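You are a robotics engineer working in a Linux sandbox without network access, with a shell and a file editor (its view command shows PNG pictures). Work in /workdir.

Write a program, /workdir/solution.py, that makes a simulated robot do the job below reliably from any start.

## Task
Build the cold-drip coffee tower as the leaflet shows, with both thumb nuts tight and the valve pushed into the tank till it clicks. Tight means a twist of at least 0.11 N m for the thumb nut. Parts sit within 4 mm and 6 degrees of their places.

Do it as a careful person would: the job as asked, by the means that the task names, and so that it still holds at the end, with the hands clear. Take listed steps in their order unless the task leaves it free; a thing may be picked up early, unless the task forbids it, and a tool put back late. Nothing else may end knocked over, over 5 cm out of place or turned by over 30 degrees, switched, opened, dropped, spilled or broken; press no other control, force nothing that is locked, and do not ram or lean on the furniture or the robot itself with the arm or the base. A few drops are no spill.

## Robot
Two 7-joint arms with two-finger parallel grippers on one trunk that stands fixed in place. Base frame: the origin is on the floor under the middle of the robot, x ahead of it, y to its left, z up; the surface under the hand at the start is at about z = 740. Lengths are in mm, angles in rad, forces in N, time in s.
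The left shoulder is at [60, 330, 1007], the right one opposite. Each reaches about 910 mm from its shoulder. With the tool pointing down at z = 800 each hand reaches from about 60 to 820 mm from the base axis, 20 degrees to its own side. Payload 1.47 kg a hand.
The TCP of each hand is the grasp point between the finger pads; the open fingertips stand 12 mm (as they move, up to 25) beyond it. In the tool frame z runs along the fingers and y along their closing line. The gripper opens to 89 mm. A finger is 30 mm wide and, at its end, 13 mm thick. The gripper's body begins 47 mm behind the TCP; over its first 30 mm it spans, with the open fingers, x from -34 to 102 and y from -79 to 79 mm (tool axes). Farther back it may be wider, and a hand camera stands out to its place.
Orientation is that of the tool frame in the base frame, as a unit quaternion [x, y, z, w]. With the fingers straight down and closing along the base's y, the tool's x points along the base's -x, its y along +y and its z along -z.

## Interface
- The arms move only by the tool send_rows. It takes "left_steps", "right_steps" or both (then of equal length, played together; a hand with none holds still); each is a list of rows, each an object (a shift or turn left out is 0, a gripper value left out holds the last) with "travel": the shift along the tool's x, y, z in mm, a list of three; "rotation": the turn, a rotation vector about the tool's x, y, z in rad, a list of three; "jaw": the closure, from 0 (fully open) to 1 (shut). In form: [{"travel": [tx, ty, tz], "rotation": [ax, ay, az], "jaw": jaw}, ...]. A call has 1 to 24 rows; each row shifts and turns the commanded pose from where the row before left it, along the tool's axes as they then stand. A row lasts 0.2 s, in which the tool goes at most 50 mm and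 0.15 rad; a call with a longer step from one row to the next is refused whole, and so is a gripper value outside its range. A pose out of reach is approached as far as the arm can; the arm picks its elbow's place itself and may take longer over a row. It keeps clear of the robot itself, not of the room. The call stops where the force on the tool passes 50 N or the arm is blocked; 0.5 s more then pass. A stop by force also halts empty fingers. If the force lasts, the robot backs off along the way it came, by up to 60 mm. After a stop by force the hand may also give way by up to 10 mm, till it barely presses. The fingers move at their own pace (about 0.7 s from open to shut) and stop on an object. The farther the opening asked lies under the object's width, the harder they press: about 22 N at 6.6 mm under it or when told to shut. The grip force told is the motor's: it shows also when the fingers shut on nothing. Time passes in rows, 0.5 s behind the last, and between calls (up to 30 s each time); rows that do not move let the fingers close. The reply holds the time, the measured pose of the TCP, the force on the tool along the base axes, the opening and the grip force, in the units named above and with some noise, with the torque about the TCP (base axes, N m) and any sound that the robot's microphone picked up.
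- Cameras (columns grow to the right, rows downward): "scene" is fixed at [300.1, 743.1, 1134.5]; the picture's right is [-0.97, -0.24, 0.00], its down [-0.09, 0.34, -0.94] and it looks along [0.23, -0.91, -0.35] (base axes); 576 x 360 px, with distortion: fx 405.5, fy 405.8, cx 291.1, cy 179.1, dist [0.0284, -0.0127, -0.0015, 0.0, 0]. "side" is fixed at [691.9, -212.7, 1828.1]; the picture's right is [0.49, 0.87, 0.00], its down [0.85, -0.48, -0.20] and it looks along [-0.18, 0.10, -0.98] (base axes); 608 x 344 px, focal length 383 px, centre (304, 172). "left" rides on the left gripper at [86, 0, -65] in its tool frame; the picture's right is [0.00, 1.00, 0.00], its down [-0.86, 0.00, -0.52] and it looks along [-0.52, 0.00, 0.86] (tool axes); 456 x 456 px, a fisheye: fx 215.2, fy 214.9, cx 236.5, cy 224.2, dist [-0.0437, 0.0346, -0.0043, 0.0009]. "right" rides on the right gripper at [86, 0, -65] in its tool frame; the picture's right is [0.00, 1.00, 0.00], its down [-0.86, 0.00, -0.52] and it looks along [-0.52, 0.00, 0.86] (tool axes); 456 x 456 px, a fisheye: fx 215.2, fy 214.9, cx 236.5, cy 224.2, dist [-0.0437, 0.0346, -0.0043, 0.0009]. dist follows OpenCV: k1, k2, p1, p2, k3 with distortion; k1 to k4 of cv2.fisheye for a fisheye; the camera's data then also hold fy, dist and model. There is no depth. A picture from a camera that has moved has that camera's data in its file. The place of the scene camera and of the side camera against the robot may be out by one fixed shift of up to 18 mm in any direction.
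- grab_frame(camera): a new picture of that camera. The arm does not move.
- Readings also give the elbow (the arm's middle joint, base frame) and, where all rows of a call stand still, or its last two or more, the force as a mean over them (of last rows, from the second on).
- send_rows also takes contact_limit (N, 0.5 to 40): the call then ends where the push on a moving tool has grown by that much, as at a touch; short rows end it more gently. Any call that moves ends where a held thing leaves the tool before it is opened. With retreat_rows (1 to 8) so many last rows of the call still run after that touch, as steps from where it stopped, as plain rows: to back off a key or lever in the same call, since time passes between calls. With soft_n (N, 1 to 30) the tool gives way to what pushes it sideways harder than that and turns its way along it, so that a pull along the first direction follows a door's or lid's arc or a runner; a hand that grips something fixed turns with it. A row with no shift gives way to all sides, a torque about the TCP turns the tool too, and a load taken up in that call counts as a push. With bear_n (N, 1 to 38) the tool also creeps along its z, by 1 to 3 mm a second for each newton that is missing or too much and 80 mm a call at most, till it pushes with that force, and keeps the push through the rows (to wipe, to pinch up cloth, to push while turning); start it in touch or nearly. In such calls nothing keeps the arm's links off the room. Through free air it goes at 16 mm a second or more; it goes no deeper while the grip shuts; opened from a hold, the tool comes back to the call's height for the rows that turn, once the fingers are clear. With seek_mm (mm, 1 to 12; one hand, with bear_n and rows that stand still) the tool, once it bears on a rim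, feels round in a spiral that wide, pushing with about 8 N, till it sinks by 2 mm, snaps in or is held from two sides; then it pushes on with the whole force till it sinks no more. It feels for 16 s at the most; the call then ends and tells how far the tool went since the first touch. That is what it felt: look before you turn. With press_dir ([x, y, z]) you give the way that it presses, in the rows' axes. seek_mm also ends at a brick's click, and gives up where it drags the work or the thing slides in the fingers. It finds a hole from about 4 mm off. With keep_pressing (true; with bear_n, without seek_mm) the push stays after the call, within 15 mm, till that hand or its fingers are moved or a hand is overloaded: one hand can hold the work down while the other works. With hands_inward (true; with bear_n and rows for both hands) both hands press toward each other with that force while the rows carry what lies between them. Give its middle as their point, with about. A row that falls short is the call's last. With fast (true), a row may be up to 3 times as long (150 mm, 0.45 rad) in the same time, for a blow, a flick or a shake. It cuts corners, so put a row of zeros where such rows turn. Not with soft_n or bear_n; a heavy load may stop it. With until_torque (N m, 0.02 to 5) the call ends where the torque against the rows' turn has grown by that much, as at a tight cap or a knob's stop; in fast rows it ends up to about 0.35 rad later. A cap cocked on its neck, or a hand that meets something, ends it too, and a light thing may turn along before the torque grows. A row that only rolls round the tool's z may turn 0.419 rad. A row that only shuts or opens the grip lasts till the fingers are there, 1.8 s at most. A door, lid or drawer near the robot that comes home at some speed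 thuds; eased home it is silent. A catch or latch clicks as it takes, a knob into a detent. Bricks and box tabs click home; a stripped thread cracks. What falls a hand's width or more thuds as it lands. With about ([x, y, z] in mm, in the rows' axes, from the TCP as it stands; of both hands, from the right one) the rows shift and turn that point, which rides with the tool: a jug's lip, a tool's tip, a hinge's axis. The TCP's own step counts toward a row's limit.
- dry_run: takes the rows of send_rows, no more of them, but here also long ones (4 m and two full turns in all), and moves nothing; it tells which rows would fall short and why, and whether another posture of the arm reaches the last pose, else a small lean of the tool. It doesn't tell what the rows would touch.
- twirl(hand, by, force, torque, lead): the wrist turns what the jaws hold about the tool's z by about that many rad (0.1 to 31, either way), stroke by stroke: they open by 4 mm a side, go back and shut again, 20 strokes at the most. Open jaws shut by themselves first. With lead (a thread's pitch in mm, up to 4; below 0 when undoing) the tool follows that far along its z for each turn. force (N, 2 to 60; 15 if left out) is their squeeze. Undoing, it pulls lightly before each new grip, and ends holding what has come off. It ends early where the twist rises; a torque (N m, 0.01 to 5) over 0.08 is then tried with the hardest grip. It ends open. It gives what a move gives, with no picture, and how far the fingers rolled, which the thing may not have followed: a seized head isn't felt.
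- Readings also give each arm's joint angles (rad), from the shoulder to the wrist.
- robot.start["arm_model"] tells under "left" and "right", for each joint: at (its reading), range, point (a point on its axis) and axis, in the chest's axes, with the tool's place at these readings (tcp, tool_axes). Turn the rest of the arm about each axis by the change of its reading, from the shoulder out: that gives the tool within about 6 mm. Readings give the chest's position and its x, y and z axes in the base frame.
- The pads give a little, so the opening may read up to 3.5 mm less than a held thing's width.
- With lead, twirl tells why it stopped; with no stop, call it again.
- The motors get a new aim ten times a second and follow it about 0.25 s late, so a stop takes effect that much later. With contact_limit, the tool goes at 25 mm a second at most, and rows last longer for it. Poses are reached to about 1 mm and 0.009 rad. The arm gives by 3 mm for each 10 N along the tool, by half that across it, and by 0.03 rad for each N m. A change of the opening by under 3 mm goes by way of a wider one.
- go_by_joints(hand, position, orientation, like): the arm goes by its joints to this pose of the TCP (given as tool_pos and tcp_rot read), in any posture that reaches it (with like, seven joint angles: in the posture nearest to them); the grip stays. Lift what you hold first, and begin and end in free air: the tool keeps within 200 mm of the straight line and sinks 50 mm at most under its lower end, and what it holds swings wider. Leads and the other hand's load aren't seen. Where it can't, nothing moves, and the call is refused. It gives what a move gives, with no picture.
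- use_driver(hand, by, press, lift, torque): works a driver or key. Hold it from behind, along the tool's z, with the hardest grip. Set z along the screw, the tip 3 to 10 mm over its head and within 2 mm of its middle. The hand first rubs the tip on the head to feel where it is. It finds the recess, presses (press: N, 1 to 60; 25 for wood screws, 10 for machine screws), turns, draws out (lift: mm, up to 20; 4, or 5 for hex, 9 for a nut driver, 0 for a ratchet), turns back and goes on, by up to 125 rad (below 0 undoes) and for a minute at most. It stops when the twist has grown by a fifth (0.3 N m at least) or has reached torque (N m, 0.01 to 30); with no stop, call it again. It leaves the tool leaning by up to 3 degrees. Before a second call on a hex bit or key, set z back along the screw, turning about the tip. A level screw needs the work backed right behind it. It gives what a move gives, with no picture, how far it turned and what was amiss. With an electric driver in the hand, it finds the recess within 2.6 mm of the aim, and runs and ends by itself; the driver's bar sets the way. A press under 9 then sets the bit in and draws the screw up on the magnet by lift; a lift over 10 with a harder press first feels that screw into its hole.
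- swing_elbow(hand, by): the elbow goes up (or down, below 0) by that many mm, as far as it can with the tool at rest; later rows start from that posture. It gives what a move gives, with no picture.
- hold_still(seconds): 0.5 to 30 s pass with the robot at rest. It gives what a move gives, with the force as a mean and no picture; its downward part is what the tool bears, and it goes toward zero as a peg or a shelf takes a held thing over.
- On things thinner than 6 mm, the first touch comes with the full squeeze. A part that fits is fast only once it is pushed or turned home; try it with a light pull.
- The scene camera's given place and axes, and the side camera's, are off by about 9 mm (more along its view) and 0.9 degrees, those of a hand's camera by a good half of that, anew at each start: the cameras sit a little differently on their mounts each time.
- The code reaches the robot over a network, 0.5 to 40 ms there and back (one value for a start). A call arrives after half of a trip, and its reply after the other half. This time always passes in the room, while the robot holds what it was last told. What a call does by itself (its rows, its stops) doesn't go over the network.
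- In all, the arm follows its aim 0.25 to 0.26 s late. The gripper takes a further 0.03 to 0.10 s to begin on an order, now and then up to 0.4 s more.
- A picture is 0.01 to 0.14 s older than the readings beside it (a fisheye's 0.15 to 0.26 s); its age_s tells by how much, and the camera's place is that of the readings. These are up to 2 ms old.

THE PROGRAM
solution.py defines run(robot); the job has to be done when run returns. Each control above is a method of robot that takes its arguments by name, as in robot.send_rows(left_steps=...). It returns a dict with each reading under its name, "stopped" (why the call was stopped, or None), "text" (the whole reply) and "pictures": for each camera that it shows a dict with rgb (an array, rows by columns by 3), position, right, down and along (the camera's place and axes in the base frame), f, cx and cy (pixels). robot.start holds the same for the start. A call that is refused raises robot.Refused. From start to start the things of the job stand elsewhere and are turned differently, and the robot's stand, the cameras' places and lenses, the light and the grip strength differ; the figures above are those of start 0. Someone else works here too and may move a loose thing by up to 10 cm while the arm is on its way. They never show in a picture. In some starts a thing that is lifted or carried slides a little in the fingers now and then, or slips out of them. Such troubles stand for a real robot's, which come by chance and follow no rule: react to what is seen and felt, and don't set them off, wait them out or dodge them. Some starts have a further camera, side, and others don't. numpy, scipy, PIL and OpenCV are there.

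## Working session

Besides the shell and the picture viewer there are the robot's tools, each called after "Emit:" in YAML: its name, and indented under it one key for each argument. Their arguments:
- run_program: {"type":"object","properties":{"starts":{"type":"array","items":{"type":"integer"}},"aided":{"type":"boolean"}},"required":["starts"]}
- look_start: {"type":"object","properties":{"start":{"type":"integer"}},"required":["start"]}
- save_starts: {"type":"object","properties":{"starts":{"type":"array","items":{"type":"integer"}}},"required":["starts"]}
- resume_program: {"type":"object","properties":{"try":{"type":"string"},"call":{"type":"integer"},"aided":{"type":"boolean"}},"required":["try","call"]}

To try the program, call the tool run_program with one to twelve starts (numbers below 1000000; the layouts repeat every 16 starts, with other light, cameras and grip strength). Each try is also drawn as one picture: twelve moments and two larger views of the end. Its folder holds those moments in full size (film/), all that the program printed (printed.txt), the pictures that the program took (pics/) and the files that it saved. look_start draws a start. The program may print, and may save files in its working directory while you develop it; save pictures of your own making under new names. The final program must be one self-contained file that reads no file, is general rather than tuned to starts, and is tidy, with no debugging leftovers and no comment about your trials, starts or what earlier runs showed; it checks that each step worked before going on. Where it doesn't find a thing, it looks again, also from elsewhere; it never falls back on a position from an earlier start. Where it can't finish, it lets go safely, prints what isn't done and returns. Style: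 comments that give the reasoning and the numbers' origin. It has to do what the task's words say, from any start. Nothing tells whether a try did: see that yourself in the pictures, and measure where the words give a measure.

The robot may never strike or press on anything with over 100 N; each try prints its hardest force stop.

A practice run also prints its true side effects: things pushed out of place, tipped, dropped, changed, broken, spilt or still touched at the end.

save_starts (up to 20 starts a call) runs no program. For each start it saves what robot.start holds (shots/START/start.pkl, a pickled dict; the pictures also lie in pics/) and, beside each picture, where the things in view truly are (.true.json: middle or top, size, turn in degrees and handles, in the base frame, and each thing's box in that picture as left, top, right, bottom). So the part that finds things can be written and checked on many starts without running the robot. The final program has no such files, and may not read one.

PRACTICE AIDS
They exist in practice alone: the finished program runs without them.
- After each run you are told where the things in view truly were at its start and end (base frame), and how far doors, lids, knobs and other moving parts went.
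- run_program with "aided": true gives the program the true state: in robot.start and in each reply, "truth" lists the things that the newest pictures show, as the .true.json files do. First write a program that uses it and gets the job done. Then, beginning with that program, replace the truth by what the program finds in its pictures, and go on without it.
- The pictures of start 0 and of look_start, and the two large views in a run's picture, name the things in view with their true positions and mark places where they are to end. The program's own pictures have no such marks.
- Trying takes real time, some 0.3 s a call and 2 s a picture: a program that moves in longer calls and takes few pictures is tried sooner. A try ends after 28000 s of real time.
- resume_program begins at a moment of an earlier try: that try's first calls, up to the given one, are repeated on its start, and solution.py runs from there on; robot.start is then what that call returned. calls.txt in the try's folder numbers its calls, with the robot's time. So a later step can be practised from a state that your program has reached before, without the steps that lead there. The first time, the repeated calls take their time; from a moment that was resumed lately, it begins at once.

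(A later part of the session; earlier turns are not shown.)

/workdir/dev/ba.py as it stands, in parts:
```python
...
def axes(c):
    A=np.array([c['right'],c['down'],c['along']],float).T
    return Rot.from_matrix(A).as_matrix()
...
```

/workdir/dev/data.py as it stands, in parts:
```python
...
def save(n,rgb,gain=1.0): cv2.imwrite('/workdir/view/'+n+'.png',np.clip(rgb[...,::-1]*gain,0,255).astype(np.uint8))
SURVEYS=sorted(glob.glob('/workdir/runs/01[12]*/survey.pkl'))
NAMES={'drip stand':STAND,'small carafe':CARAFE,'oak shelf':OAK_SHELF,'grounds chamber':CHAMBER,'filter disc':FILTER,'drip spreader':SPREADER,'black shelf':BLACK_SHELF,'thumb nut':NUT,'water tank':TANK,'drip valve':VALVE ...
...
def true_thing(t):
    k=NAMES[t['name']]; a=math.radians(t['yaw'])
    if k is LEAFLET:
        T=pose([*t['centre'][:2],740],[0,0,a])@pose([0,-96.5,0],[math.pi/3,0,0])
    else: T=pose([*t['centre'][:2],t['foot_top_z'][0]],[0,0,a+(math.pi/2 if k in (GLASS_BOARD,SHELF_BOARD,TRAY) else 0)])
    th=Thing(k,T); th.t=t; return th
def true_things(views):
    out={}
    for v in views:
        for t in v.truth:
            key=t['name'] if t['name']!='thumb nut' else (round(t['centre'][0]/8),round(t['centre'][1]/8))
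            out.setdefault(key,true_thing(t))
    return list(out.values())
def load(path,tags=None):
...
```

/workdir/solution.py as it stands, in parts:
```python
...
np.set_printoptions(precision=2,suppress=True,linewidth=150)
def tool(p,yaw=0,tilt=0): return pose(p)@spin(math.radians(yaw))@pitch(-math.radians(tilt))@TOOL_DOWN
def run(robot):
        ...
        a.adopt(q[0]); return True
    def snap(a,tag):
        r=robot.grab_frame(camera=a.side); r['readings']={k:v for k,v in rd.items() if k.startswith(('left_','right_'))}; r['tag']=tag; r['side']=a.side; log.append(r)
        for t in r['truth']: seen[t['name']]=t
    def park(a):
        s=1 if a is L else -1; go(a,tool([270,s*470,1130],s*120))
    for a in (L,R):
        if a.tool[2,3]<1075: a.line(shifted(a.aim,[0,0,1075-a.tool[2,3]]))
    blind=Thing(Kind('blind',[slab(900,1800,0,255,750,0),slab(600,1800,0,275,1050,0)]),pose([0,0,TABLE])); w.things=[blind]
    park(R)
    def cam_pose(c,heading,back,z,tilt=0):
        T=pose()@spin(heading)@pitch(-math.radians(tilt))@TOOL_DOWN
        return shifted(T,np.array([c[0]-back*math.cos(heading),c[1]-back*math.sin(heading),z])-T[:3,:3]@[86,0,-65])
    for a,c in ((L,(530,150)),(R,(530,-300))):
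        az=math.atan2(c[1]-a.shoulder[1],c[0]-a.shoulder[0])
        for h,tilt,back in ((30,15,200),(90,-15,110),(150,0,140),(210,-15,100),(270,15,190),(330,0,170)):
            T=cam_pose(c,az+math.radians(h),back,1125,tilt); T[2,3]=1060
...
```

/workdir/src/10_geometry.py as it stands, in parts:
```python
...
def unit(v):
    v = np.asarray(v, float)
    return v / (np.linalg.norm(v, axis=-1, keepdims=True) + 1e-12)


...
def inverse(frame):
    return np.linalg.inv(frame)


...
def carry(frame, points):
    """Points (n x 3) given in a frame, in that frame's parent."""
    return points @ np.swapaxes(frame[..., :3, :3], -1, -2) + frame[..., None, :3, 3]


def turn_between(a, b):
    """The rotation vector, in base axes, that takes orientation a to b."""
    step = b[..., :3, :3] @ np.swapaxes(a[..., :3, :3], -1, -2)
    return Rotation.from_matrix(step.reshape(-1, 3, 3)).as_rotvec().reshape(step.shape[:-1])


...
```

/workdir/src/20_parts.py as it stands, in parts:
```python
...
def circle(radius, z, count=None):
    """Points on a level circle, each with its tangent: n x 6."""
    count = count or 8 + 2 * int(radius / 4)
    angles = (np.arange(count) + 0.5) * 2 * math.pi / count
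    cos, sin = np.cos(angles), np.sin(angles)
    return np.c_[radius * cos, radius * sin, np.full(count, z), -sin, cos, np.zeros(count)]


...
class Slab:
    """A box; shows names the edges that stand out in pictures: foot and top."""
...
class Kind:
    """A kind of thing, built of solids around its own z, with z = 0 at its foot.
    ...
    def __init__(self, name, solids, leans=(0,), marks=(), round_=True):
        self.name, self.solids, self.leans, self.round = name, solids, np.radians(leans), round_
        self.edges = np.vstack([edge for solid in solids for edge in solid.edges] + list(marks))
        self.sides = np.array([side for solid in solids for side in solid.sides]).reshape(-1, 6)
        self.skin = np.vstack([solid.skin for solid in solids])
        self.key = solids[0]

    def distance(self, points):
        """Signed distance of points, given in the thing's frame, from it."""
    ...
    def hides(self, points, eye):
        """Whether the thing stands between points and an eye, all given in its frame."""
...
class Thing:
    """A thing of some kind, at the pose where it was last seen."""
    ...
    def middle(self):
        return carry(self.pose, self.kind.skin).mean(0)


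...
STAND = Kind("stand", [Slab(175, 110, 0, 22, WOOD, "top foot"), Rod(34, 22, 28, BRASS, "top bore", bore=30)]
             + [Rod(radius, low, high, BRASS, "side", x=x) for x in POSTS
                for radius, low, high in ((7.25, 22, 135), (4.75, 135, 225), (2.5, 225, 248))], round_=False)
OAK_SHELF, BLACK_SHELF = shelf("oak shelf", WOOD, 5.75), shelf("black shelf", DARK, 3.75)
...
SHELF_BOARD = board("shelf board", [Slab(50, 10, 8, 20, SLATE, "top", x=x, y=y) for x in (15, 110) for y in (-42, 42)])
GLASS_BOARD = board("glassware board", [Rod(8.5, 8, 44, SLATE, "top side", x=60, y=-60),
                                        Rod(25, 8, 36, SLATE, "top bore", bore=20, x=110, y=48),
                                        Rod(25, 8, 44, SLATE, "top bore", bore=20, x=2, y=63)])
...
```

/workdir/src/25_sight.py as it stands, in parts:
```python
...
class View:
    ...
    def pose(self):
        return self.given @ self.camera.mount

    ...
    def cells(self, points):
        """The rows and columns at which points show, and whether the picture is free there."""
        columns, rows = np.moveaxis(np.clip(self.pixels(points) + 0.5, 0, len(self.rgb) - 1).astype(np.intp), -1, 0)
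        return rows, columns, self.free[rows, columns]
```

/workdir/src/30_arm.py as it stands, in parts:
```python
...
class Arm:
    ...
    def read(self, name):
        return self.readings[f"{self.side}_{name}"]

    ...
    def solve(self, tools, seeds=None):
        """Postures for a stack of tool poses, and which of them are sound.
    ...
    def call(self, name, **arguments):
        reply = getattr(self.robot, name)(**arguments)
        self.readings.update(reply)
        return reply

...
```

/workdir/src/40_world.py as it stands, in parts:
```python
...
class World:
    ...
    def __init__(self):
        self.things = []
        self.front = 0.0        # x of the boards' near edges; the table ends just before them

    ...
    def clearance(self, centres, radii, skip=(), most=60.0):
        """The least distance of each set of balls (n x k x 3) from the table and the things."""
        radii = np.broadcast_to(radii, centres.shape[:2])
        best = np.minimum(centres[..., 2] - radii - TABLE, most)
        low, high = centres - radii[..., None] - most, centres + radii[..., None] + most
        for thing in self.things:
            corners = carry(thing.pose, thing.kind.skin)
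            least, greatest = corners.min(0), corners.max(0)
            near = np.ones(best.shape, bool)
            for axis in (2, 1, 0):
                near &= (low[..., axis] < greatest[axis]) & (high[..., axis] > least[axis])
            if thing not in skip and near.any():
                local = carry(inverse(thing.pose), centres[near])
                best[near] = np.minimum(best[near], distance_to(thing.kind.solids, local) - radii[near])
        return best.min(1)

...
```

View /workdir/view/t10.png

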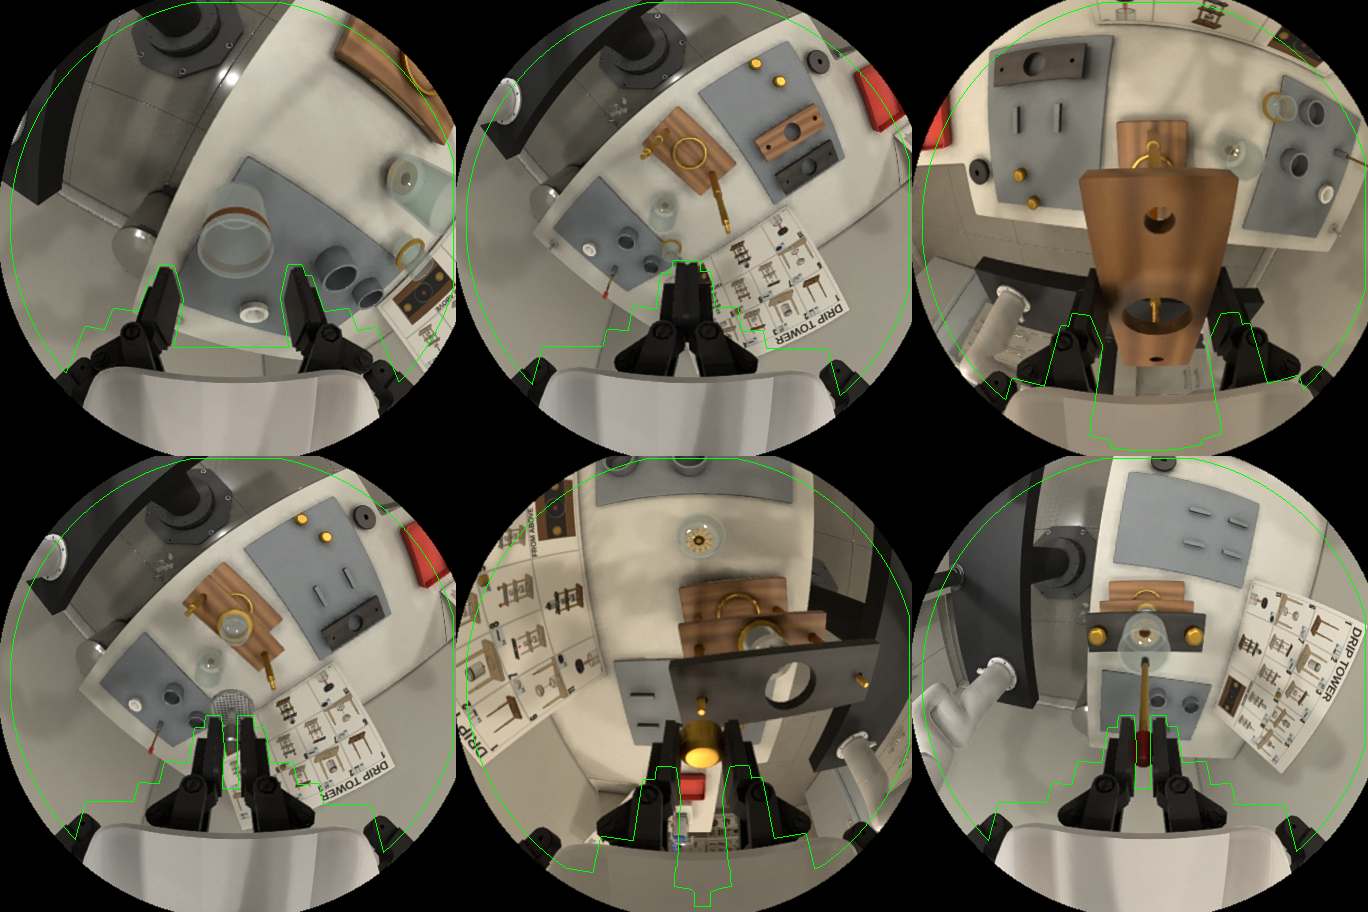

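```bash
cd /workdir; python - <<'E'
s=open('src/40_world.py').read()
s=s.replace("distance_to(thing.kind.solids, local)","thing.kind.distance(local)")
open('src/40_world.py','w').write(s)
s=open('solution.py').read()
s=s.replace("def tool(p","class Kind0(Kind):\n    def __init__(s,n,so): Kind.__init__(s,n,so,marks=[circle(1,0)])\nslab=lambda l,w,lo,hi,x=0,y=0: Slab(l,w,lo,hi,0,x=x,y=y)\nrod=lambda r,lo,hi,x=0: Rod(r,lo,hi,0,x=x)\ndef tool(p",1).replace("Thing(Kind(","Thing(Kind0(")
s=s.replace("        r=robot.grab_frame(camera=a.side); r['readings']","        early=robot.grab_frame(camera=a.side)['pictures'][a.side] if len(log)<4 else None; a.call('hold_still',seconds=0.5)\n        r=robot.grab_frame(camera=a.side); r['early']=early; r['readings']")
open('solution.py','w').write(s)
E
cp solution.py dev/collect.py; grep -n "early" solution.py | cut -c1-150
```

```text
19:        early=robot.grab_frame(camera=a.side)['pictures'][a.side] if len(log)<4 else None; a.call('hold_still',seconds=0.5)
20:        r=robot.grab_frame(camera=a.side); r['early']=early; r['readings']={k:v for k,v in rd.items() if k.startswith(('left_','right_'))}; r['tag'
```

Emit:
run_program:
  starts: [16,17,18,19,20,21,22,23,24,25,26,27]
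  aided: true

```text
start 16: the program ran to its end; ended at 142 s after 96 calls; force stops 0; side effects: none; picture: runs/013_start16/film.png
truly, at the start (base frame, mm): drip stand middle [528.0, -130.0, 864.0], turned -90.0 degrees; small carafe middle [456.0, -346.0, 785.0], turned 100.0 degrees; oak shelf middle [537.0, 128.0, 765.0], turned -94.0 degrees; grounds chamber middle [672.0, -462.0, 783.0], turned 26.0 degrees; filter disc middle [604.0, -542.0, 759.0], turned -161.0 degrees; drip spreader middle [481.0, -555.0, 748.0], turned -45.0 degrees; black shelf middle [632.0, 121.0, 765.0], turned -94.0 degrees; water tank middle [647.0, -181.0, 788.0], turned 44.0 degrees; tank lid middle [384.0, 279.0, 753.0], turned 72.0 degrees; thumb nut middle [599.0, 260.0, 752.0], turned 171.0 degrees; thumb nut middle [491.0, 249.0, 757.0], turned -106.0 degrees; drip valve middle [585.0, -445.0, 809.0], turned -90.0 degrees; glassware board middle [525.0, -385.0, 762.0], turned -90.0 degrees; shelf board middle [522.0, 129.0, 750.0], turned -94.0 degrees
truly, at the end (base frame, mm): drip stand middle [528.0, -130.0, 864.0], turned -90.0 degrees; small carafe middle [456.0, -346.0, 785.0], turned 100.0 degrees; oak shelf middle [537.0, 128.0, 765.0], turned -94.0 degrees; grounds chamber middle [672.0, -462.0, 783.0], turned 26.0 degrees; filter disc middle [604.0, -542.0, 759.0], turned -161.0 degrees; drip spreader middle [481.0, -555.0, 748.0], turned -45.0 degrees; black shelf middle [632.0, 121.0, 765.0], turned -94.0 degrees; water tank middle [647.0, -181.0, 788.0], turned 44.0 degrees; tank lid middle [384.0, 279.0, 753.0], turned 72.0 degrees; thumb nut middle [599.0, 260.0, 752.0], turned 171.0 degrees; thumb nut middle [491.0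, 249.0, 757.0], turned -106.0 degrees; drip valve middle [585.0, -445.0, 809.0], turned -90.0 degrees; shelf board middle [522.0, 129.0, 750.0], turned -94.0 degrees; scrap tray middle [585.0, 460.0, 755.0], turned -90.0 degrees; tower leaflet middle [810.0, -120.0, 873.0], turned -90.0 degrees
real 141.520081281662

start 17: the program ran to its end; ended at 144 s after 97 calls; force stops 0; side effects: none; picture: runs/013_start17/film.png
truly, at the start (base frame, mm): drip stand middle [588.0, -99.0, 864.0], turned -24.0 degrees; small carafe middle [745.0, -358.0, 785.0], turned -84.0 degrees; oak shelf middle [647.0, 182.0, 765.0], turned -93.0 degrees; grounds chamber middle [760.0, -208.0, 775.0], turned -164.0 degrees; filter disc middle [689.0, -483.0, 759.0], turned 34.0 degrees; drip spreader middle [584.0, -493.0, 748.0], turned -71.0 degrees; black shelf middle [742.0, 177.0, 765.0], turned -93.0 degrees; water tank middle [763.0, -13.0, 788.0], turned -172.0 degrees; tank lid middle [549.0, 358.0, 749.0], turned 75.0 degrees; thumb nut middle [517.0, 143.0, 757.0], turned 154.0 degrees; thumb nut middle [626.0, 338.0, 749.0], turned -91.0 degrees; drip valve middle [685.0, -395.0, 809.0], turned -90.0 degrees; shelf board middle [632.0, 183.0, 750.0], turned -93.0 degrees; glassware board middle [625.0, -335.0, 762.0], turned -90.0 degrees
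truly, at the end (base frame, mm): drip stand middle [588.0, -99.0, 864.0], turned -24.0 degrees; small carafe middle [745.0, -358.0, 785.0], turned -84.0 degrees; oak shelf middle [647.0, 182.0, 765.0], turned -93.0 degrees; grounds chamber middle [760.0, -208.0, 775.0], turned -164.0 degrees; filter disc middle [689.0, -483.0, 759.0], turned 34.0 degrees; drip spreader middle [584.0, -493.0, 748.0], turned -71.0 degrees; black shelf middle [742.0, 177.0, 765.0], turned -93.0 degrees; water tank middle [763.0, -13.0, 788.0], turned -172.0 degrees; tank lid middle [549.0, 358.0, 749.0], turned 75.0 degrees; thumb nut middle [517.0, 143.0, 757.0], turned 154.0 degrees; thumb nut middle [626.0, 338.0, 749.0], turned -91.0 degrees; drip valve middle [685.0, -395.0, 809.0], turned -90.0 degrees; shelf board middle [632.0, 183.0, 750.0], turned -93.0 degrees; slim stirrer tub middle [737.0, 335.0, 640.0], turned -90.0 degrees; scrap tray middle [685.0, 510.0, 755.0], turned -90.0 degrees; tub parts board middle [832.0, 245.0, 588.0], turned -90.0 degrees
real 146.9534363746643

start 18: the program ran to its end; ended at 141 s after 94 calls; force stops 0; side effects: none; picture: runs/013_start18/film.png
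truly, at the start (base frame, mm): drip stand middle [557.0, -139.0, 864.0], turned 95.0 degrees; small carafe middle [428.0, -342.0, 785.0], turned -18.0 degrees; oak shelf middle [488.0, 149.0, 765.0], turned -90.0 degrees; grounds chamber middle [525.0, -304.0, 783.0], turned -106.0 degrees; filter disc middle [313.0, -532.0, 759.0], turned -172.0 degrees; drip spreader middle [420.0, -559.0, 748.0], turned 118.0 degrees; black shelf middle [583.0, 150.0, 765.0], turned -90.0 degrees; water tank middle [589.0, -440.0, 796.0], turned 162.0 degrees; tank lid middle [361.0, 144.0, 756.0], turned 69.0 degrees; thumb nut middle [350.0, 241.0, 757.0], turned -179.0 degrees; thumb nut middle [480.0, 308.0, 749.0], turned 56.0 degrees; drip valve middle [531.0, -439.0, 809.0], turned -92.0 degrees; shelf board middle [473.0, 149.0, 750.0], turned -90.0 degrees; glassware board middle [473.0, -378.0, 762.0], turned -92.0 degrees; tower leaflet middle [758.0, -64.0, 873.0], turned -88.0 degrees; scrap tray middle [535.0, 460.0, 755.0], turned -90.0 degrees
truly, at the end (base frame, mm): drip stand middle [557.0, -139.0, 864.0], turned 95.0 degrees; small carafe middle [428.0, -342.0, 785.0], turned -18.0 degrees; oak shelf middle [488.0, 149.0, 765.0], turned -90.0 degrees; grounds chamber middle [525.0, -304.0, 783.0], turned -106.0 degrees; filter disc middle [313.0, -532.0, 759.0], turned -172.0 degrees; drip spreader middle [420.0, -559.0, 748.0], turned 118.0 degrees; black shelf middle [583.0, 150.0, 765.0], turned -90.0 degrees; water tank middle [589.0, -440.0, 796.0], turned 162.0 degrees; tank lid middle [361.0, 144.0, 756.0], turned 69.0 degrees; thumb nut middle [350.0, 241.0, 757.0], turned -179.0 degrees; thumb nut middle [480.0, 308.0, 749.0], turned 56.0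 degrees; drip valve middle [531.0, -439.0, 809.0], turned -92.0 degrees; shelf board middle [473.0, 149.0, 750.0], turned -90.0 degrees; scrap tray middle [535.0, 460.0, 755.0], turned -90.0 degrees; tower leaflet middle [758.0, -64.0, 873.0], turned -88.0 degrees; glassware board middle [473.0, -378.0, 762.0], turned -92.0 degrees
real 139.98245549201965

start 19: the program ran to its end; ended at 144 s after 97 calls; force stops 0; side effects: none; picture: runs/013_start19/film.png
truly, at the start (base frame, mm): drip stand middle [438.0, -105.0, 864.0], turned 59.0 degrees; small carafe middle [295.0, -305.0, 782.0], turned 127.0 degrees; oak shelf middle [494.0, 166.0, 765.0], turned -89.0 degrees; grounds chamber middle [602.0, -64.0, 775.0], turned -36.0 degrees; filter disc middle [427.0, -460.0, 767.0], turned 39.0 degrees; drip spreader middle [550.0, -511.0, 754.0], turned 25.0 degrees; black shelf middle [589.0, 167.0, 765.0], turned -89.0 degrees; water tank middle [548.0, -279.0, 796.0], turned 142.0 degrees; tank lid middle [315.0, 94.0, 755.0], turned 161.0 degrees; thumb nut middle [509.0, 303.0, 753.0], turned -169.0 degrees; thumb nut middle [399.0, 251.0, 757.0], turned -142.0 degrees; drip valve middle [535.0, -445.0, 809.0], turned -90.0 degrees; scrap tray middle [535.0, 460.0, 755.0], turned -90.0 degrees; shelf board middle [479.0, 166.0, 750.0], turned -89.0 degrees; glassware board middle [475.0, -385.0, 762.0], turned -90.0 degrees; fresh cartridge middle [540.0, 668.0, 825.0], turned -90.0 degrees
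truly, at the end (base frame, mm): drip stand middle [438.0, -105.0, 864.0], turned 59.0 degrees; small carafe middle [295.0, -305.0, 782.0], turned 127.0 degrees; oak shelf middle [494.0, 166.0, 765.0], turned -89.0 degrees; grounds chamber middle [602.0, -64.0, 775.0], turned -36.0 degrees; filter disc middle [427.0, -460.0, 767.0], turned 39.0 degrees; drip spreader middle [550.0, -511.0, 754.0], turned 25.0 degrees; black shelf middle [589.0, 167.0, 765.0], turned -89.0 degrees; water tank middle [548.0, -279.0, 796.0], turned 142.0 degrees; tank lid middle [315.0, 94.0, 755.0], turned 161.0 degrees; thumb nut middle [509.0, 303.0, 753.0], turned -169.0 degrees; thumb nut middle [399.0, 251.0, 757.0], turned -142.0 degrees; drip valve middle [535.0, -445.0, 809.0], turned -90.0 degrees; shelf board middle [479.0, 166.0, 750.0], turned -89.0 degrees; scrap tray middle [535.0, 460.0, 755.0], turned -90.0 degrees; glassware board middle [475.0, -385.0, 762.0], turned -90.0 degrees
real 144.19893217086792

start 20: the program ran to its end; ended at 144 s after 97 calls; force stops 0; side effects: none; picture: runs/013_start20/film.png
truly, at the start (base frame, mm): drip stand middle [636.0, -65.0, 864.0], turned -4.0 degrees; small carafe middle [768.0, -344.0, 785.0], turned 74.0 degrees; oak shelf middle [651.0, 136.0, 765.0], turned -90.0 degrees; grounds chamber middle [668.0, -295.0, 783.0], turned 83.0 degrees; filter disc middle [620.0, -446.0, 767.0], turned -79.0 degrees; drip spreader middle [476.0, -391.0, 756.0], turned -27.0 degrees; black shelf middle [746.0, 135.0, 765.0], turned -90.0 degrees; water tank middle [731.0, -186.0, 788.0], turned -69.0 degrees; tank lid middle [551.0, 346.0, 749.0], turned 73.0 degrees; thumb nut middle [489.0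, 156.0, 757.0], turned -47.0 degrees; thumb nut middle [578.0, 198.0, 757.0], turned 51.0 degrees; drip valve middle [687.0, -411.0, 809.0], turned -83.0 degrees; shelf board middle [636.0, 136.0, 750.0], turned -90.0 degrees; glassware board middle [620.0, -358.0, 762.0], turned -83.0 degrees
truly, at the end (base frame, mm): drip stand middle [636.0, -65.0, 864.0], turned -4.0 degrees; small carafe middle [768.0, -344.0, 785.0], turned 74.0 degrees; oak shelf middle [651.0, 136.0, 765.0], turned -90.0 degrees; grounds chamber middle [668.0, -295.0, 783.0], turned 83.0 degrees; filter disc middle [620.0, -446.0, 767.0], turned -79.0 degrees; drip spreader middle [476.0, -391.0, 756.0], turned -27.0 degrees; black shelf middle [746.0, 135.0, 765.0], turned -90.0 degrees; water tank middle [742.0, -169.0, 769.0], turned -32.0 degrees; tank lid middle [551.0, 346.0, 749.0], turned 73.0 degrees; thumb nut middle [489.0, 156.0, 757.0], turned -47.0 degrees; thumb nut middle [578.0, 198.0, 757.0], turned 51.0 degrees; drip valve middle [687.0, -411.0, 809.0], turned -83.0 degrees; shelf board middle [636.0, 136.0, 750.0], turned -90.0 degrees; tower leaflet middle [918.0, -13.0, 873.0], turned -91.0 degrees; scrap tray middle [685.0, 510.0, 755.0], turned -90.0 degrees
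real 143.20254254341125

start 21: the program ran to its end; ended at 147 s after 95 calls; force stops 0; side effects: none; picture: runs/013_start21/film.png
truly, at the start (base frame, mm): drip stand middle [596.0, 14.0, 864.0], turned -23.0 degrees; small carafe middle [514.0, -428.0, 782.0], turned 162.0 degrees; oak shelf middle [640.0, 245.0, 765.0], turned -90.0 degrees; grounds chamber middle [595.0, -145.0, 775.0], turned -160.0 degrees; filter disc middle [705.0, -432.0, 759.0], turned 158.0 degrees; drip spreader middle [761.0, -318.0, 756.0], turned 3.0 degrees; black shelf middle [735.0, 245.0, 765.0], turned -90.0 degrees; water tank middle [619.0, -310.0, 796.0], turned -39.0 degrees; tank lid middle [467.0, 190.0, 756.0], turned 3.0 degrees; thumb nut middle [576.0, 283.0, 757.0], turned 153.0 degrees; thumb nut middle [455.0, 358.0, 753.0], turned -161.0 degrees; drip valve middle [685.0, -345.0, 809.0], turned -90.0 degrees; shelf board middle [625.0, 245.0, 750.0], turned -90.0 degrees; glassware board middle [625.0, -285.0, 762.0], turned -90.0 degrees; scrap tray middle [685.0, 560.0, 755.0], turned -90.0 degrees
truly, at the end (base frame, mm): drip stand middle [596.0, 14.0, 864.0], turned -23.0 degrees; small carafe middle [514.0, -428.0, 782.0], turned 162.0 degrees; oak shelf middle [640.0, 245.0, 765.0], turned -90.0 degrees; grounds chamber middle [595.0, -145.0, 775.0], turned -160.0 degrees; filter disc middle [705.0, -432.0, 759.0], turned 158.0 degrees; drip spreader middle [761.0, -318.0, 756.0], turned 3.0 degrees; black shelf middle [735.0, 245.0, 765.0], turned -90.0 degrees; water tank middle [619.0, -310.0, 796.0], turned -39.0 degrees; tank lid middle [467.0, 190.0, 756.0], turned 3.0 degrees; thumb nut middle [576.0,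 283.0, 757.0], turned 153.0 degrees; thumb nut middle [455.0, 358.0, 753.0], turned -161.0 degrees; drip valve middle [685.0, -345.0, 809.0], turned -90.0 degrees; shelf board middle [625.0, 245.0, 750.0], turned -90.0 degrees; scrap tray middle [685.0, 560.0, 755.0], turned -90.0 degrees; tower leaflet middle [908.0, 21.0, 873.0], turned -93.0 degrees
real 136.3801543712616

start 22: the program ran to its end; ended at 141 s after 94 calls; force stops 0; side effects: none; picture: runs/013_start22/film.png
truly, at the start (base frame, mm): drip stand middle [560.0, -203.0, 864.0], turned -19.0 degrees; small carafe middle [536.0, -591.0, 777.0], turned -50.0 degrees; oak shelf middle [532.0, 116.0, 765.0], turned -87.0 degrees; grounds chamber middle [456.0, -365.0, 783.0], turned 63.0 degrees; filter disc middle [594.0, -403.0, 767.0], turned 64.0 degrees; drip spreader middle [672.0, -415.0, 756.0], turned 89.0 degrees; black shelf middle [627.0, 120.0, 765.0], turned -87.0 degrees; water tank middle [503.0, -494.0, 796.0], turned -108.0 degrees; tank lid middle [430.0, 82.0, 756.0], turned -80.0 degrees; thumb nut middle [459.0, 152.0, 757.0], turned -166.0 degrees; thumb nut middle [342.0, 36.0, 752.0], turned -81.0 degrees; drip valve middle [585.0, -495.0, 809.0], turned -90.0 degrees; shelf board middle [517.0, 115.0, 750.0], turned -87.0 degrees; glassware board middle [525.0, -435.0, 762.0], turned -90.0 degrees
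truly, at the end (base frame, mm): drip stand middle [560.0, -203.0, 864.0], turned -19.0 degrees; small carafe middle [536.0, -591.0, 777.0], turned -50.0 degrees; oak shelf middle [532.0, 116.0, 765.0], turned -87.0 degrees; grounds chamber middle [456.0, -365.0, 783.0], turned 63.0 degrees; filter disc middle [594.0, -403.0, 767.0], turned 64.0 degrees; drip spreader middle [672.0, -415.0, 756.0], turned 89.0 degrees; black shelf middle [627.0, 120.0, 765.0], turned -87.0 degrees; water tank middle [503.0, -494.0, 796.0], turned -108.0 degrees; tank lid middle [430.0, 82.0, 756.0], turned -80.0 degrees; thumb nut middle [459.0, 152.0, 757.0], turned -166.0 degrees; thumb nut middle [342.0, 36.0, 752.0], turned -81.0 degrees; drip valve middle [585.0, -495.0, 809.0], turned -90.0 degrees; shelf board middle [517.0, 115.0, 750.0], turned -87.0 degrees; scrap tray middle [585.0, 410.0, 755.0], turned -90.0 degrees; tower leaflet middle [805.0, -129.0, 873.0], turned -89.0 degrees
right 2 cpu 0.0 t 69.5 dq 0.02 [ 2.9  -2.75  0.2 ] None  
real 140.48892307281494

start 23: the program ran to its end; ended at 136 s after 93 calls; force stops 0; side effects: none; picture: runs/013_start23/film.png
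truly, at the start (base frame, mm): drip stand middle [701.0, -114.0, 864.0], turned 172.0 degrees; small carafe middle [556.0, -254.0, 785.0], turned 89.0 degrees; oak shelf middle [693.0, 177.0, 765.0], turned -90.0 degrees; grounds chamber middle [746.0, -488.0, 775.0], turned 45.0 degrees; filter disc middle [661.0, -341.0, 767.0], turned 116.0 degrees; drip spreader middle [578.0, -507.0, 748.0], turned 148.0 degrees; black shelf middle [788.0, 177.0, 765.0], turned -90.0 degrees; water tank middle [610.0, -427.0, 796.0], turned 164.0 degrees; tank lid middle [582.0, 192.0, 756.0], turned 149.0 degrees; thumb nut middle [709.0, 349.0, 749.0], turned 45.0 degrees; thumb nut middle [503.0, 203.0, 749.0], turned -164.0 degrees; drip valve middle [735.0, -395.0, 809.0], turned -90.0 degrees; shelf board middle [678.0, 177.0, 750.0], turned -90.0 degrees
truly, at the end (base frame, mm): drip stand middle [701.0, -114.0, 864.0], turned 172.0 degrees; small carafe middle [556.0, -254.0, 785.0], turned 89.0 degrees; oak shelf middle [693.0, 177.0, 765.0], turned -90.0 degrees; grounds chamber middle [746.0, -488.0, 775.0], turned 45.0 degrees; filter disc middle [661.0, -341.0, 767.0], turned 116.0 degrees; drip spreader middle [578.0, -507.0, 748.0], turned 148.0 degrees; black shelf middle [788.0, 177.0, 765.0], turned -90.0 degrees; water tank middle [610.0, -427.0, 796.0], turned 164.0 degrees; tank lid middle [582.0, 192.0, 756.0], turned 149.0 degrees; thumb nut middle [709.0, 349.0, 749.0], turned 45.0 degrees; thumb nut middle [503.0, 203.0, 749.0], turned -164.0 degrees; drip valve middle [735.0, -395.0, 809.0], turned -90.0 degrees; shelf board middle [678.0, 177.0, 750.0], turned -90.0 degrees; scrap tray middle [735.0, 510.0, 755.0], turned -90.0 degrees
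real 128.00012135505676

start 24: the program ran to its end; ended at 141 s after 96 calls; force stops 0; side effects: none; picture: runs/013_start24/film.png
truly, at the start (base frame, mm): drip stand middle [554.0, -79.0, 864.0], turned 0.0 degrees; small carafe middle [697.0, -373.0, 785.0], turned 138.0 degrees; oak shelf middle [592.0, 150.0, 765.0], turned -87.0 degrees; grounds chamber middle [571.0, -455.0, 783.0], turned 90.0 degrees; filter disc middle [442.0, -297.0, 767.0], turned 63.0 degrees; drip spreader middle [417.0, -459.0, 755.0], turned -169.0 degrees; black shelf middle [687.0, 155.0, 765.0], turned -87.0 degrees; water tank middle [693.0, -193.0, 788.0], turned 148.0 degrees; tank lid middle [550.0, 331.0, 749.0], turned 105.0 degrees; thumb nut middle [405.0, 222.0, 754.0], turned -152.0 degrees; thumb nut middle [527.0, 179.0, 757.0], turned 103.0 degrees; drip valve middle [640.0, -411.0, 809.0], turned -88.0 degrees; shelf board middle [577.0, 149.0, 750.0], turned -87.0 degrees; glassware board middle [579.0, -353.0, 762.0], turned -88.0 degrees
truly, at the end (base frame, mm): drip stand middle [554.0, -79.0, 864.0], turned 0.0 degrees; small carafe middle [697.0, -373.0, 785.0], turned 138.0 degrees; oak shelf middle [592.0, 150.0, 765.0], turned -87.0 degrees; grounds chamber middle [571.0, -455.0, 783.0], turned 90.0 degrees; filter disc middle [442.0, -297.0, 767.0], turned 63.0 degrees; drip spreader middle [417.0, -459.0, 755.0], turned -169.0 degrees; black shelf middle [687.0, 155.0, 765.0], turned -87.0 degrees; water tank middle [693.0, -193.0, 788.0], turned 148.0 degrees; tank lid middle [550.0, 331.0, 749.0], turned 105.0 degrees; thumb nut middle [405.0, 222.0, 754.0], turned -152.0 degrees; thumb nut middle [527.0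, 179.0, 757.0], turned 103.0 degrees; drip valve middle [640.0, -411.0, 809.0], turned -88.0 degrees; shelf board middle [577.0, 149.0, 750.0], turned -87.0 degrees; scrap tray middle [635.0, 510.0, 755.0], turned -90.0 degrees; tower leaflet middle [864.0, -120.0, 873.0], turned -88.0 degrees
real 138.89000177383423

start 25: the program ran to its end; ended at 141 s after 95 calls; force stops 0; side effects: none; picture: runs/013_start25/film.png
truly, at the start (base frame, mm): drip stand middle [508.0, -64.0, 864.0], turned 8.0 degrees; small carafe middle [432.0, -316.0, 785.0], turned 27.0 degrees; oak shelf middle [590.0, 145.0, 765.0], turned -90.0 degrees; grounds chamber middle [664.0, -241.0, 775.0], turned 175.0 degrees; filter disc middle [449.0, -564.0, 759.0], turned 125.0 degrees; drip spreader middle [538.0, -448.0, 756.0], turned 24.0 degrees; black shelf middle [685.0, 145.0, 765.0], turned -90.0 degrees; water tank middle [569.0, -181.0, 788.0], turned 97.0 degrees; tank lid middle [488.0, 304.0, 749.0], turned 22.0 degrees; thumb nut middle [428.0, 160.0, 757.0], turned 85.0 degrees; thumb nut middle [485.0, 184.0, 757.0], turned 39.0 degrees; drip valve middle [635.0, -445.0, 809.0], turned -90.0 degrees; shelf board middle [575.0, 145.0, 750.0], turned -90.0 degrees; glassware board middle [575.0, -385.0, 762.0], turned -90.0 degrees
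truly, at the end (base frame, mm): drip stand middle [508.0, -64.0, 864.0], turned 8.0 degrees; small carafe middle [432.0, -316.0, 785.0], turned 27.0 degrees; oak shelf middle [590.0, 145.0, 765.0], turned -90.0 degrees; grounds chamber middle [664.0, -241.0, 775.0], turned 175.0 degrees; filter disc middle [449.0, -564.0, 759.0], turned 125.0 degrees; drip spreader middle [538.0, -448.0, 756.0], turned 24.0 degrees; black shelf middle [685.0, 145.0, 765.0], turned -90.0 degrees; water tank middle [569.0, -181.0, 788.0], turned 97.0 degrees; tank lid middle [488.0, 304.0, 749.0], turned 22.0 degrees; thumb nut middle [428.0, 160.0, 757.0], turned 85.0 degrees; thumb nut middle [485.0, 184.0, 757.0], turned 39.0 degrees; drip valve middle [635.0, -445.0, 809.0], turned -90.0 degrees; shelf board middle [575.0, 145.0, 750.0], turned -90.0 degrees; scrap tray middle [635.0, 460.0, 755.0], turned -90.0 degrees; tower leaflet middle [859.0, -149.0, 873.0], turned -88.0 degrees
real 129.00421285629272

start 26: the program ran to its end; ended at 140 s after 95 calls; force stops 0; side effects: none; picture: runs/013_start26/film.png
truly, at the start (base frame, mm): drip stand middle [468.0, -52.0, 864.0], turned 86.0 degrees; small carafe middle [514.0, -331.0, 785.0], turned 174.0 degrees; oak shelf middle [540.0, 195.0, 765.0], turned -90.0 degrees; grounds chamber middle [562.0, -485.0, 764.0], turned 28.0 degrees; filter disc middle [587.0, -299.0, 767.0], turned 99.0 degrees; drip spreader middle [684.0, -479.0, 748.0], turned 49.0 degrees; black shelf middle [635.0, 195.0, 765.0], turned -90.0 degrees; water tank middle [619.0, -205.0, 796.0], turned -28.0 degrees; tank lid middle [445.0, 176.0, 756.0], turned 69.0 degrees; thumb nut middle [450.0, 323.0, 754.0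], turned -173.0 degrees; thumb nut middle [353.0, 134.0, 753.0], turned 69.0 degrees; drip valve middle [594.0, -363.0, 809.0], turned -87.0 degrees; glassware board middle [530.0, -306.0, 762.0], turned -87.0 degrees; shelf board middle [525.0, 195.0, 750.0], turned -90.0 degrees
truly, at the end (base frame, mm): drip stand middle [468.0, -52.0, 864.0], turned 86.0 degrees; small carafe middle [514.0, -331.0, 785.0], turned 174.0 degrees; oak shelf middle [540.0, 195.0, 765.0], turned -90.0 degrees; grounds chamber middle [562.0, -485.0, 764.0], turned 28.0 degrees; filter disc middle [587.0, -299.0, 767.0], turned 99.0 degrees; drip spreader middle [684.0, -479.0, 748.0], turned 49.0 degrees; black shelf middle [635.0, 195.0, 765.0], turned -90.0 degrees; water tank middle [619.0, -205.0, 796.0], turned -28.0 degrees; tank lid middle [445.0, 176.0, 756.0], turned 69.0 degrees; thumb nut middle [450.0, 323.0, 754.0], turned -173.0 degrees; thumb nut middle [353.0, 134.0, 753.0], turned 69.0 degrees; drip valve middle [594.0, -363.0, 809.0], turned -87.0 degrees; shelf board middle [525.0, 195.0, 750.0], turned -90.0 degrees; scrap tray middle [585.0, 510.0, 755.0], turned -90.0 degrees; tower leaflet middle [819.0, -69.0, 873.0], turned -89.0 degrees
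real 139.08439230918884

start 27: the program ran to its end; ended at 142 s after 95 calls; force stops 0; side effects: none; picture: runs/013_start27/film.png
truly, at the start (base frame, mm): drip stand middle [565.0, -227.0, 864.0], turned -83.0 degrees; small carafe middle [657.0, -656.0, 777.0], turned -160.0 degrees; oak shelf middle [640.0, 45.0, 765.0], turned -90.0 degrees; grounds chamber middle [697.0, -466.0, 783.0], turned 106.0 degrees; filter disc middle [639.0, -547.0, 767.0], turned 32.0 degrees; drip spreader middle [570.0, -604.0, 756.0], turned 148.0 degrees; black shelf middle [735.0, 45.0, 765.0], turned -90.0 degrees; water tank middle [703.0, -154.0, 788.0], turned 169.0 degrees; tank lid middle [466.0, 100.0, 756.0], turned 1.0 degrees; thumb nut middle [579.0, 67.0, 757.0], turned 85.0 degrees; thumb nut middle [556.0, 190.0, 749.0], turned -10.0 degrees; drip valve middle [685.0, -545.0, 809.0], turned -90.0 degrees; shelf board middle [625.0, 45.0, 750.0], turned -90.0 degrees; glassware board middle [625.0, -485.0, 762.0], turned -90.0 degrees
truly, at the end (base frame, mm): drip stand middle [565.0, -227.0, 864.0], turned -83.0 degrees; small carafe middle [657.0, -656.0, 777.0], turned -160.0 degrees; oak shelf middle [640.0, 45.0, 765.0], turned -90.0 degrees; grounds chamber middle [697.0, -466.0, 783.0], turned 106.0 degrees; filter disc middle [639.0, -547.0, 767.0], turned 32.0 degrees; drip spreader middle [570.0, -604.0, 756.0], turned 148.0 degrees; black shelf middle [735.0, 45.0, 765.0], turned -90.0 degrees; water tank middle [703.0, -154.0, 788.0], turned 169.0 degrees; tank lid middle [466.0, 100.0, 756.0], turned 1.0 degrees; thumb nut middle [579.0, 67.0, 757.0], turned 85.0 degrees; thumb nut middle [556.0, 190.0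, 749.0], turned -10.0 degrees; drip valve middle [685.0, -545.0, 809.0], turned -90.0 degrees; shelf board middle [625.0, 45.0, 750.0], turned -90.0 degrees; scrap tray middle [685.0, 360.0, 755.0], turned -90.0 degrees; tower leaflet middle [913.0, -226.0, 873.0], turned -88.0 degrees
real 134.75691843032837
```

```bash
cd /workdir; sed -i "s#runs/01\[12\]\*/survey.pkl'))#runs/01[34]*/survey.pkl'))#" dev/data.py; cat > dev/t10.py <<'E'
exec(open('/workdir/dev/data.py').read())
for f in SURVEYS[:4]:
    for r in pickle.load(open(f,'rb'))['log'][:4]:
        a,b=r['early'],r['pictures'][r['side']]; g=lambda p:cv2.cvtColor(p['rgb'],cv2.COLOR_RGB2GRAY)
        p=cv2.goodFeaturesToTrack(g(a)[:250],60,.05,8); q,st,_=cv2.calcOpticalFlowPyrLK(g(a),g(b),p,None)
        print('%.2f %.2f (%.1f)'%(a['age_s'],np.median(np.linalg.norm(q-p,axis=-1)),np.linalg.norm(a['position']-b['position'])),end=' | ')
    print()
for f in SURVEYS[:6]:
    t=time.time(); a,_=load(f); b,_=load(f,'high')
    e=lambda m:np.r_[m[:3,3],np.degrees(turn_between(np.eye(4),m))]
    print(f.split('/')[3],'%.0f'%(time.time()-t),*[f"{s[0]} {e(a[s].mount)} d {e(b[s].mount)-e(a[s].mount)}" for s in a])
E
python dev/t10.py
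```

```text
0.18 0.66 (0.2) | 0.19 1.19 (0.5) | 0.18 0.20 (0.3) | 0.18 0.58 (0.2) | 
0.24 0.56 (0.2) | 0.24 1.60 (0.4) | 0.26 1.64 (0.2) | 0.25 0.22 (0.2) | 
0.23 0.59 (0.5) | 0.21 0.59 (0.6) | 0.20 0.63 (0.4) | 0.20 0.40 (0.4) | 
0.23 0.47 (0.3) | 0.26 0.62 (0.5) | 0.26 1.23 (0.4) | 0.24 0.88 (0.3) | 
013_start16 14 l [  0.56   5.74 -10.     0.03  -0.41  -0.03] d [ 0.74 -0.46 -0.08 -0.01 -0.1   0.12] r [-1.08 -0.79 -1.91 -0.07  0.31  0.59] d [ 0.15 -0.33 -0.94 -0.03  0.   -0.05]
013_start17 8 l [ 2.62  0.46 -8.41 -0.13  0.13 -0.37] d [ 0.39 -0.63 -2.91 -0.01 -0.03  0.02] r [-1.78 -3.42  6.75 -0.08 -0.36 -0.36] d [ 0.46  0.31  1.55 -0.02 -0.02 -0.04]
013_start18 10 l [ 1.04  0.21 -4.19 -0.27 -0.07 -0.01] d [-0.05 -0.2   0.05 -0.03  0.02 -0.08] r [-3.86 -0.28 -4.59  0.09  0.12  0.33] d [-0.15 -0.2  -0.75  0.    0.04 -0.09]
013_start19 11 l [ 1.1   0.92 -1.12  0.12 -0.32  0.08] d [ 0.12 -0.02 -0.03  0.05 -0.   -0.1 ] r [ 3.56 -2.42  5.84 -0.75  0.23  0.17] d [ 0.32 -0.45 -0.69 -0.01 -0.01 -0.12]
013_start20 10 l [ 0.97  0.53 -5.67  0.27  0.13 -0.23] d [ 0.34 -0.45 -1.97 -0.01 -0.02  0.02] r [ 1.37 -1.62 -5.27 -0.48  0.04  0.23] d [-0.24 -0.34 -2.91 -0.02  0.09 -0.15]
013_start21 9 l [ 3.06 -2.24 -3.58 -0.23  0.29 -0.5 ] d [-0.29 -0.91 -3.6  -0.06  0.08 -0.09] r [ 2.38  3.98  6.17 -0.6  -0.16  0.56] d [ 0.61 -0.46 -1.36 -0.02 -0.01 -0.05]
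```

```bash
cd /workdir; cat >> src/25_sight.py <<'E'

    def unhidden(self, points, things):
        """Which of some points (n x 3) none of the things hides."""
        eye, clear = self.pose[:3, 3], np.ones(len(points), bool)
        for thing in in_the_way(things, eye, points):
            back = inverse(thing.pose)
            clear &= ~thing.kind.hides(carry(back, points), carry(back, eye[None]))
        return clear

    def edges_of(self, kind, frame, others, reach):
        """Looks for a thing's edges within reach mm of where they should show.

        Returns for each one found: the point, the direction in which it was sought,
        how far along that it lies, and the pixels that a millimetre makes there.
        """
        eye = self.pose[:3, 3]
        local_eye = carry(inverse(frame), eye[None])
        outline, shown = (part[0] for part in kind.outline(local_eye[None]))
        points, tangents = carry(frame, outline[:, :3]), outline[:, 3:] @ frame[:3, :3].T
        shown = shown & ~kind.hides(outline[:, :3], local_eye) & self.unhidden(points, others)
        points, tangents = points[shown], unit(tangents[shown])
        normals = unit(np.cross(points - eye, tangents))
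        scale = self.camera.focal[0] / np.linalg.norm(points - eye, axis=1)
        steps = np.maximum(reach, 1.6 / scale)[:, None] * np.linspace(-1.25, 1.25, 21)
        # Three profiles side by side, a pixel apart, are averaged against the grain.
        aside = tangents[:, None] / scale[:, None, None] * np.array([-1, 0, 1])[:, None, None, None]
        samples = points[:, None] + steps[..., None] * normals[:, None] + aside
        free = self.cells(samples[1, :, 4:17:6])[2].all(1)
        if not free.any():
            return points[free], normals[free], scale[free], scale[free]
        pixels = self.pixels(samples[:, free]).astype(np.float32)
        picture = self.rgb.astype(np.float32)
        profile = sum(cv2.remap(picture, row, None, cv2.INTER_CUBIC) for row in pixels) / 3
        points, normals, scale, steps = points[free], normals[free], scale[free], steps[free]
        stride = steps[:, 1] - steps[:, 0]
        slope = np.linalg.norm(profile[:, 2:] - profile[:, :-2], axis=2) / (2 * stride * scale)[:, None]
        slope /= profile.mean((1, 2))[:, None] + 10
        before, here, after = slope[:, :-2], slope[:, 1:-1], slope[:, 2:]
        # A faint edge close by beats a strong one farther off; under 2 % a pixel is grain or shadow.
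        merit = np.sqrt(here) * ((here >= before) & (here > after) & (here > 0.02))
        merit *= np.exp(-1.2 * np.linspace(-1, 1, 17) ** 2)
        each, best = np.arange(len(merit)), merit.argmax(1)
        fine = ((after - before) / (2 * (2 * here - before - after) + 1e-9))[each, best]
        found = merit[each, best] > 0
        return points[found], normals[found], (steps[each, best + 2] + fine * stride)[found], scale[found]


def in_the_way(things, eye, points):
    """Those things that come near the lines of sight from an eye to some points."""
    if not len(points):
        return []
    middle = points.mean(0)
    spread, way = np.linalg.norm(points - middle, axis=1).max(), middle - eye
    return [thing for thing in things for away in [thing.middle - eye]
            if np.linalg.norm(away - np.clip(away @ way / (way @ way), 0, 1) * way) < thing.kind.size + spread]
E
python - <<'E'
s=open('/workdir/src/20_parts.py').read()
s=s.replace('''        self.key = solids[0]
''','''        self.middle = (self.skin.min(0) + self.skin.max(0)) / 2
        self.size = np.linalg.norm(self.skin - self.middle, axis=1).max()
        self.key = solids[0]
''').replace("return carry(self.pose, self.kind.skin).mean(0)","return self.pose[:3, :3] @ self.kind.middle + self.pose[:3, 3]")
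open('/workdir/src/20_parts.py','w').write(s)
E
cat > src/27_fit.py <<'E'


def edge_equations(thing, view, others, reach):
    """One equation for each edge found, in pixels: the rates of a small move of the thing
    (shift and turn about its middle, base axes), those of the camera on its mount, and the miss.
    """
    points, normals, misses, scale = view.edges_of(thing.kind, thing.pose, others, reach)
    camera = view.pose
    own = np.hstack([normals, np.cross(points - thing.middle, normals)])
    mount = -np.hstack([normals @ camera[:3, :3], np.cross(points - camera[:3, 3], normals) @ camera[:3, :3]])
    return np.c_[own, mount, misses] * scale[:, None]


def robust_step(rates, misses, stiffness, pull, tolerance):
    """Least squares that shrugs off misses of more than about tolerance, with a prior."""
    step = np.zeros(rates.shape[1])
    for widen in (2.5, 1.5, 1, 1):
        weighted = rates.T / (1 + ((misses - rates @ step) / (widen * tolerance)) ** 2) ** 2
        step = np.linalg.solve(weighted @ rates + stiffness, weighted @ misses + stiffness @ pull)
    return step


def nudge(thing, step):
    middle = thing.middle
    thing.pose = pose(middle + step[:3], step[3:]) @ pose(-middle) @ thing.pose


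def fit(thing, views, others, doubt=(5, 5, 5, 0.2, 0.2, 0.2), axes=np.eye(3), reaches=(3, 2, 1.2, 1.2)):
    """Draws a thing's pose onto its edges in some views.

    doubt tells how far it may be off, in mm along and in rad about the axes.
    """
    both = np.kron(np.eye(2), axes)
    stiffness, moved = both @ np.diag(1 / np.square(doubt)) @ both.T, np.zeros(6)
    others = [other for other in others if other is not thing]
    for reach in reaches:
        rows = np.vstack([edge_equations(thing, view, others, reach) for view in views])
        step = robust_step(rows[:, :6], rows[:, 12], stiffness, -moved, 0.6 * reach)
        nudge(thing, step)
        moved += step
    return thing


def refine_mount(camera, views, things, others):
    """Refines a camera's mount on things of known size that stand flat at a known height.

    Shared features alone leave the scale and the height some millimetres in doubt.
    """
    views = [view for view in views if view.camera is camera]
    count, moved = len(things), np.zeros(6)
    for reach in (4, 3, 2, 1.2, 1.2):
        rates, misses = [], []
        for i, thing in enumerate(things):
            rest = [other for other in others if other is not thing]
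            rows = np.vstack([edge_equations(thing, view, rest, reach) for view in views])
            rates.append(np.hstack([rows[:, 6:12], np.kron(np.eye(count)[i], rows[:, [0, 1, 5]])]))
            misses.append(rows[:, 12])
        stiffness = np.diag(1 / np.square([3, 3, 3, 0.002, 0.002, 0.002] + [5, 5, 0.1] * count))
        step = robust_step(np.vstack(rates), np.hstack(misses), stiffness, np.r_[-moved, np.zeros(3 * count)], 0.4 * reach)
        camera.mount = camera.mount @ pose(step[:3], step[3:6])
        moved += step[:6]
        for thing, (x, y, turn) in zip(things, step[6:].reshape(-1, 3)):
            nudge(thing, np.array([x, y, 0, 0, 0, turn]))
E
cat > dev/t11.py <<'E'
exec(open('/workdir/dev/data.py').read())
e=lambda m:np.r_[m[:3,3],np.degrees(turn_between(np.eye(4),m))]
for f in SURVEYS[:12]:
    out=[]
    for tag in (None,'high'):
        cams,views=load(f,tag); T=true_things(views); t=time.time(); m0={s:c.mount for s,c in cams.items()}
        big=[x for x in T if x.kind in (STAND,OAK_SHELF,BLACK_SHELF,SHELF_BOARD,GLASS_BOARD)]
        for s,c in cams.items(): refine_mount(c,views,big,T)
        out.append({s:c.mount for s,c in cams.items()})
        if tag is None: mm=m0; pickle.dump({s:(cam.mount,cam.white) for s,cam in cams.items()},open(f+'.calgood','wb'))
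    print(f.split('/')[3],'%.1f'%(time.time()-t),*[f"{s[0]} chg {e(out[0][s])-e(mm[s])} d {(e(out[1][s])-e(out[0][s]))[:3]}" for s in cams], np.array([(x.pose-true_thing(x.t).pose)[:2,3] for x in big]).std().round(2))
E
python dev/t11.py
```

```text
013_start16 3.4 l chg [-0.48 -0.18 -1.95 -0.08  0.06  0.01] d [ 0.24 -0.02 -0.01] r chg [-0.01  0.43 -0.98  0.01  0.    0.03] d [ 0.    0.02 -0.02] 0.63Traceback (most recent call last):
  File "/workdir/dev/t11.py", line 6, in <module>
    cams,views=load(f,tag); T=true_things(views); t=time.time(); m0={s:c.mount for s,c in cams.items()}
                              ~~~~~~~~~~~^^^^^^^
  File "<string>", line 27, in true_things
  File "<string>", line 17, in true_thing
KeyError: 'slim stirrer tub'
```

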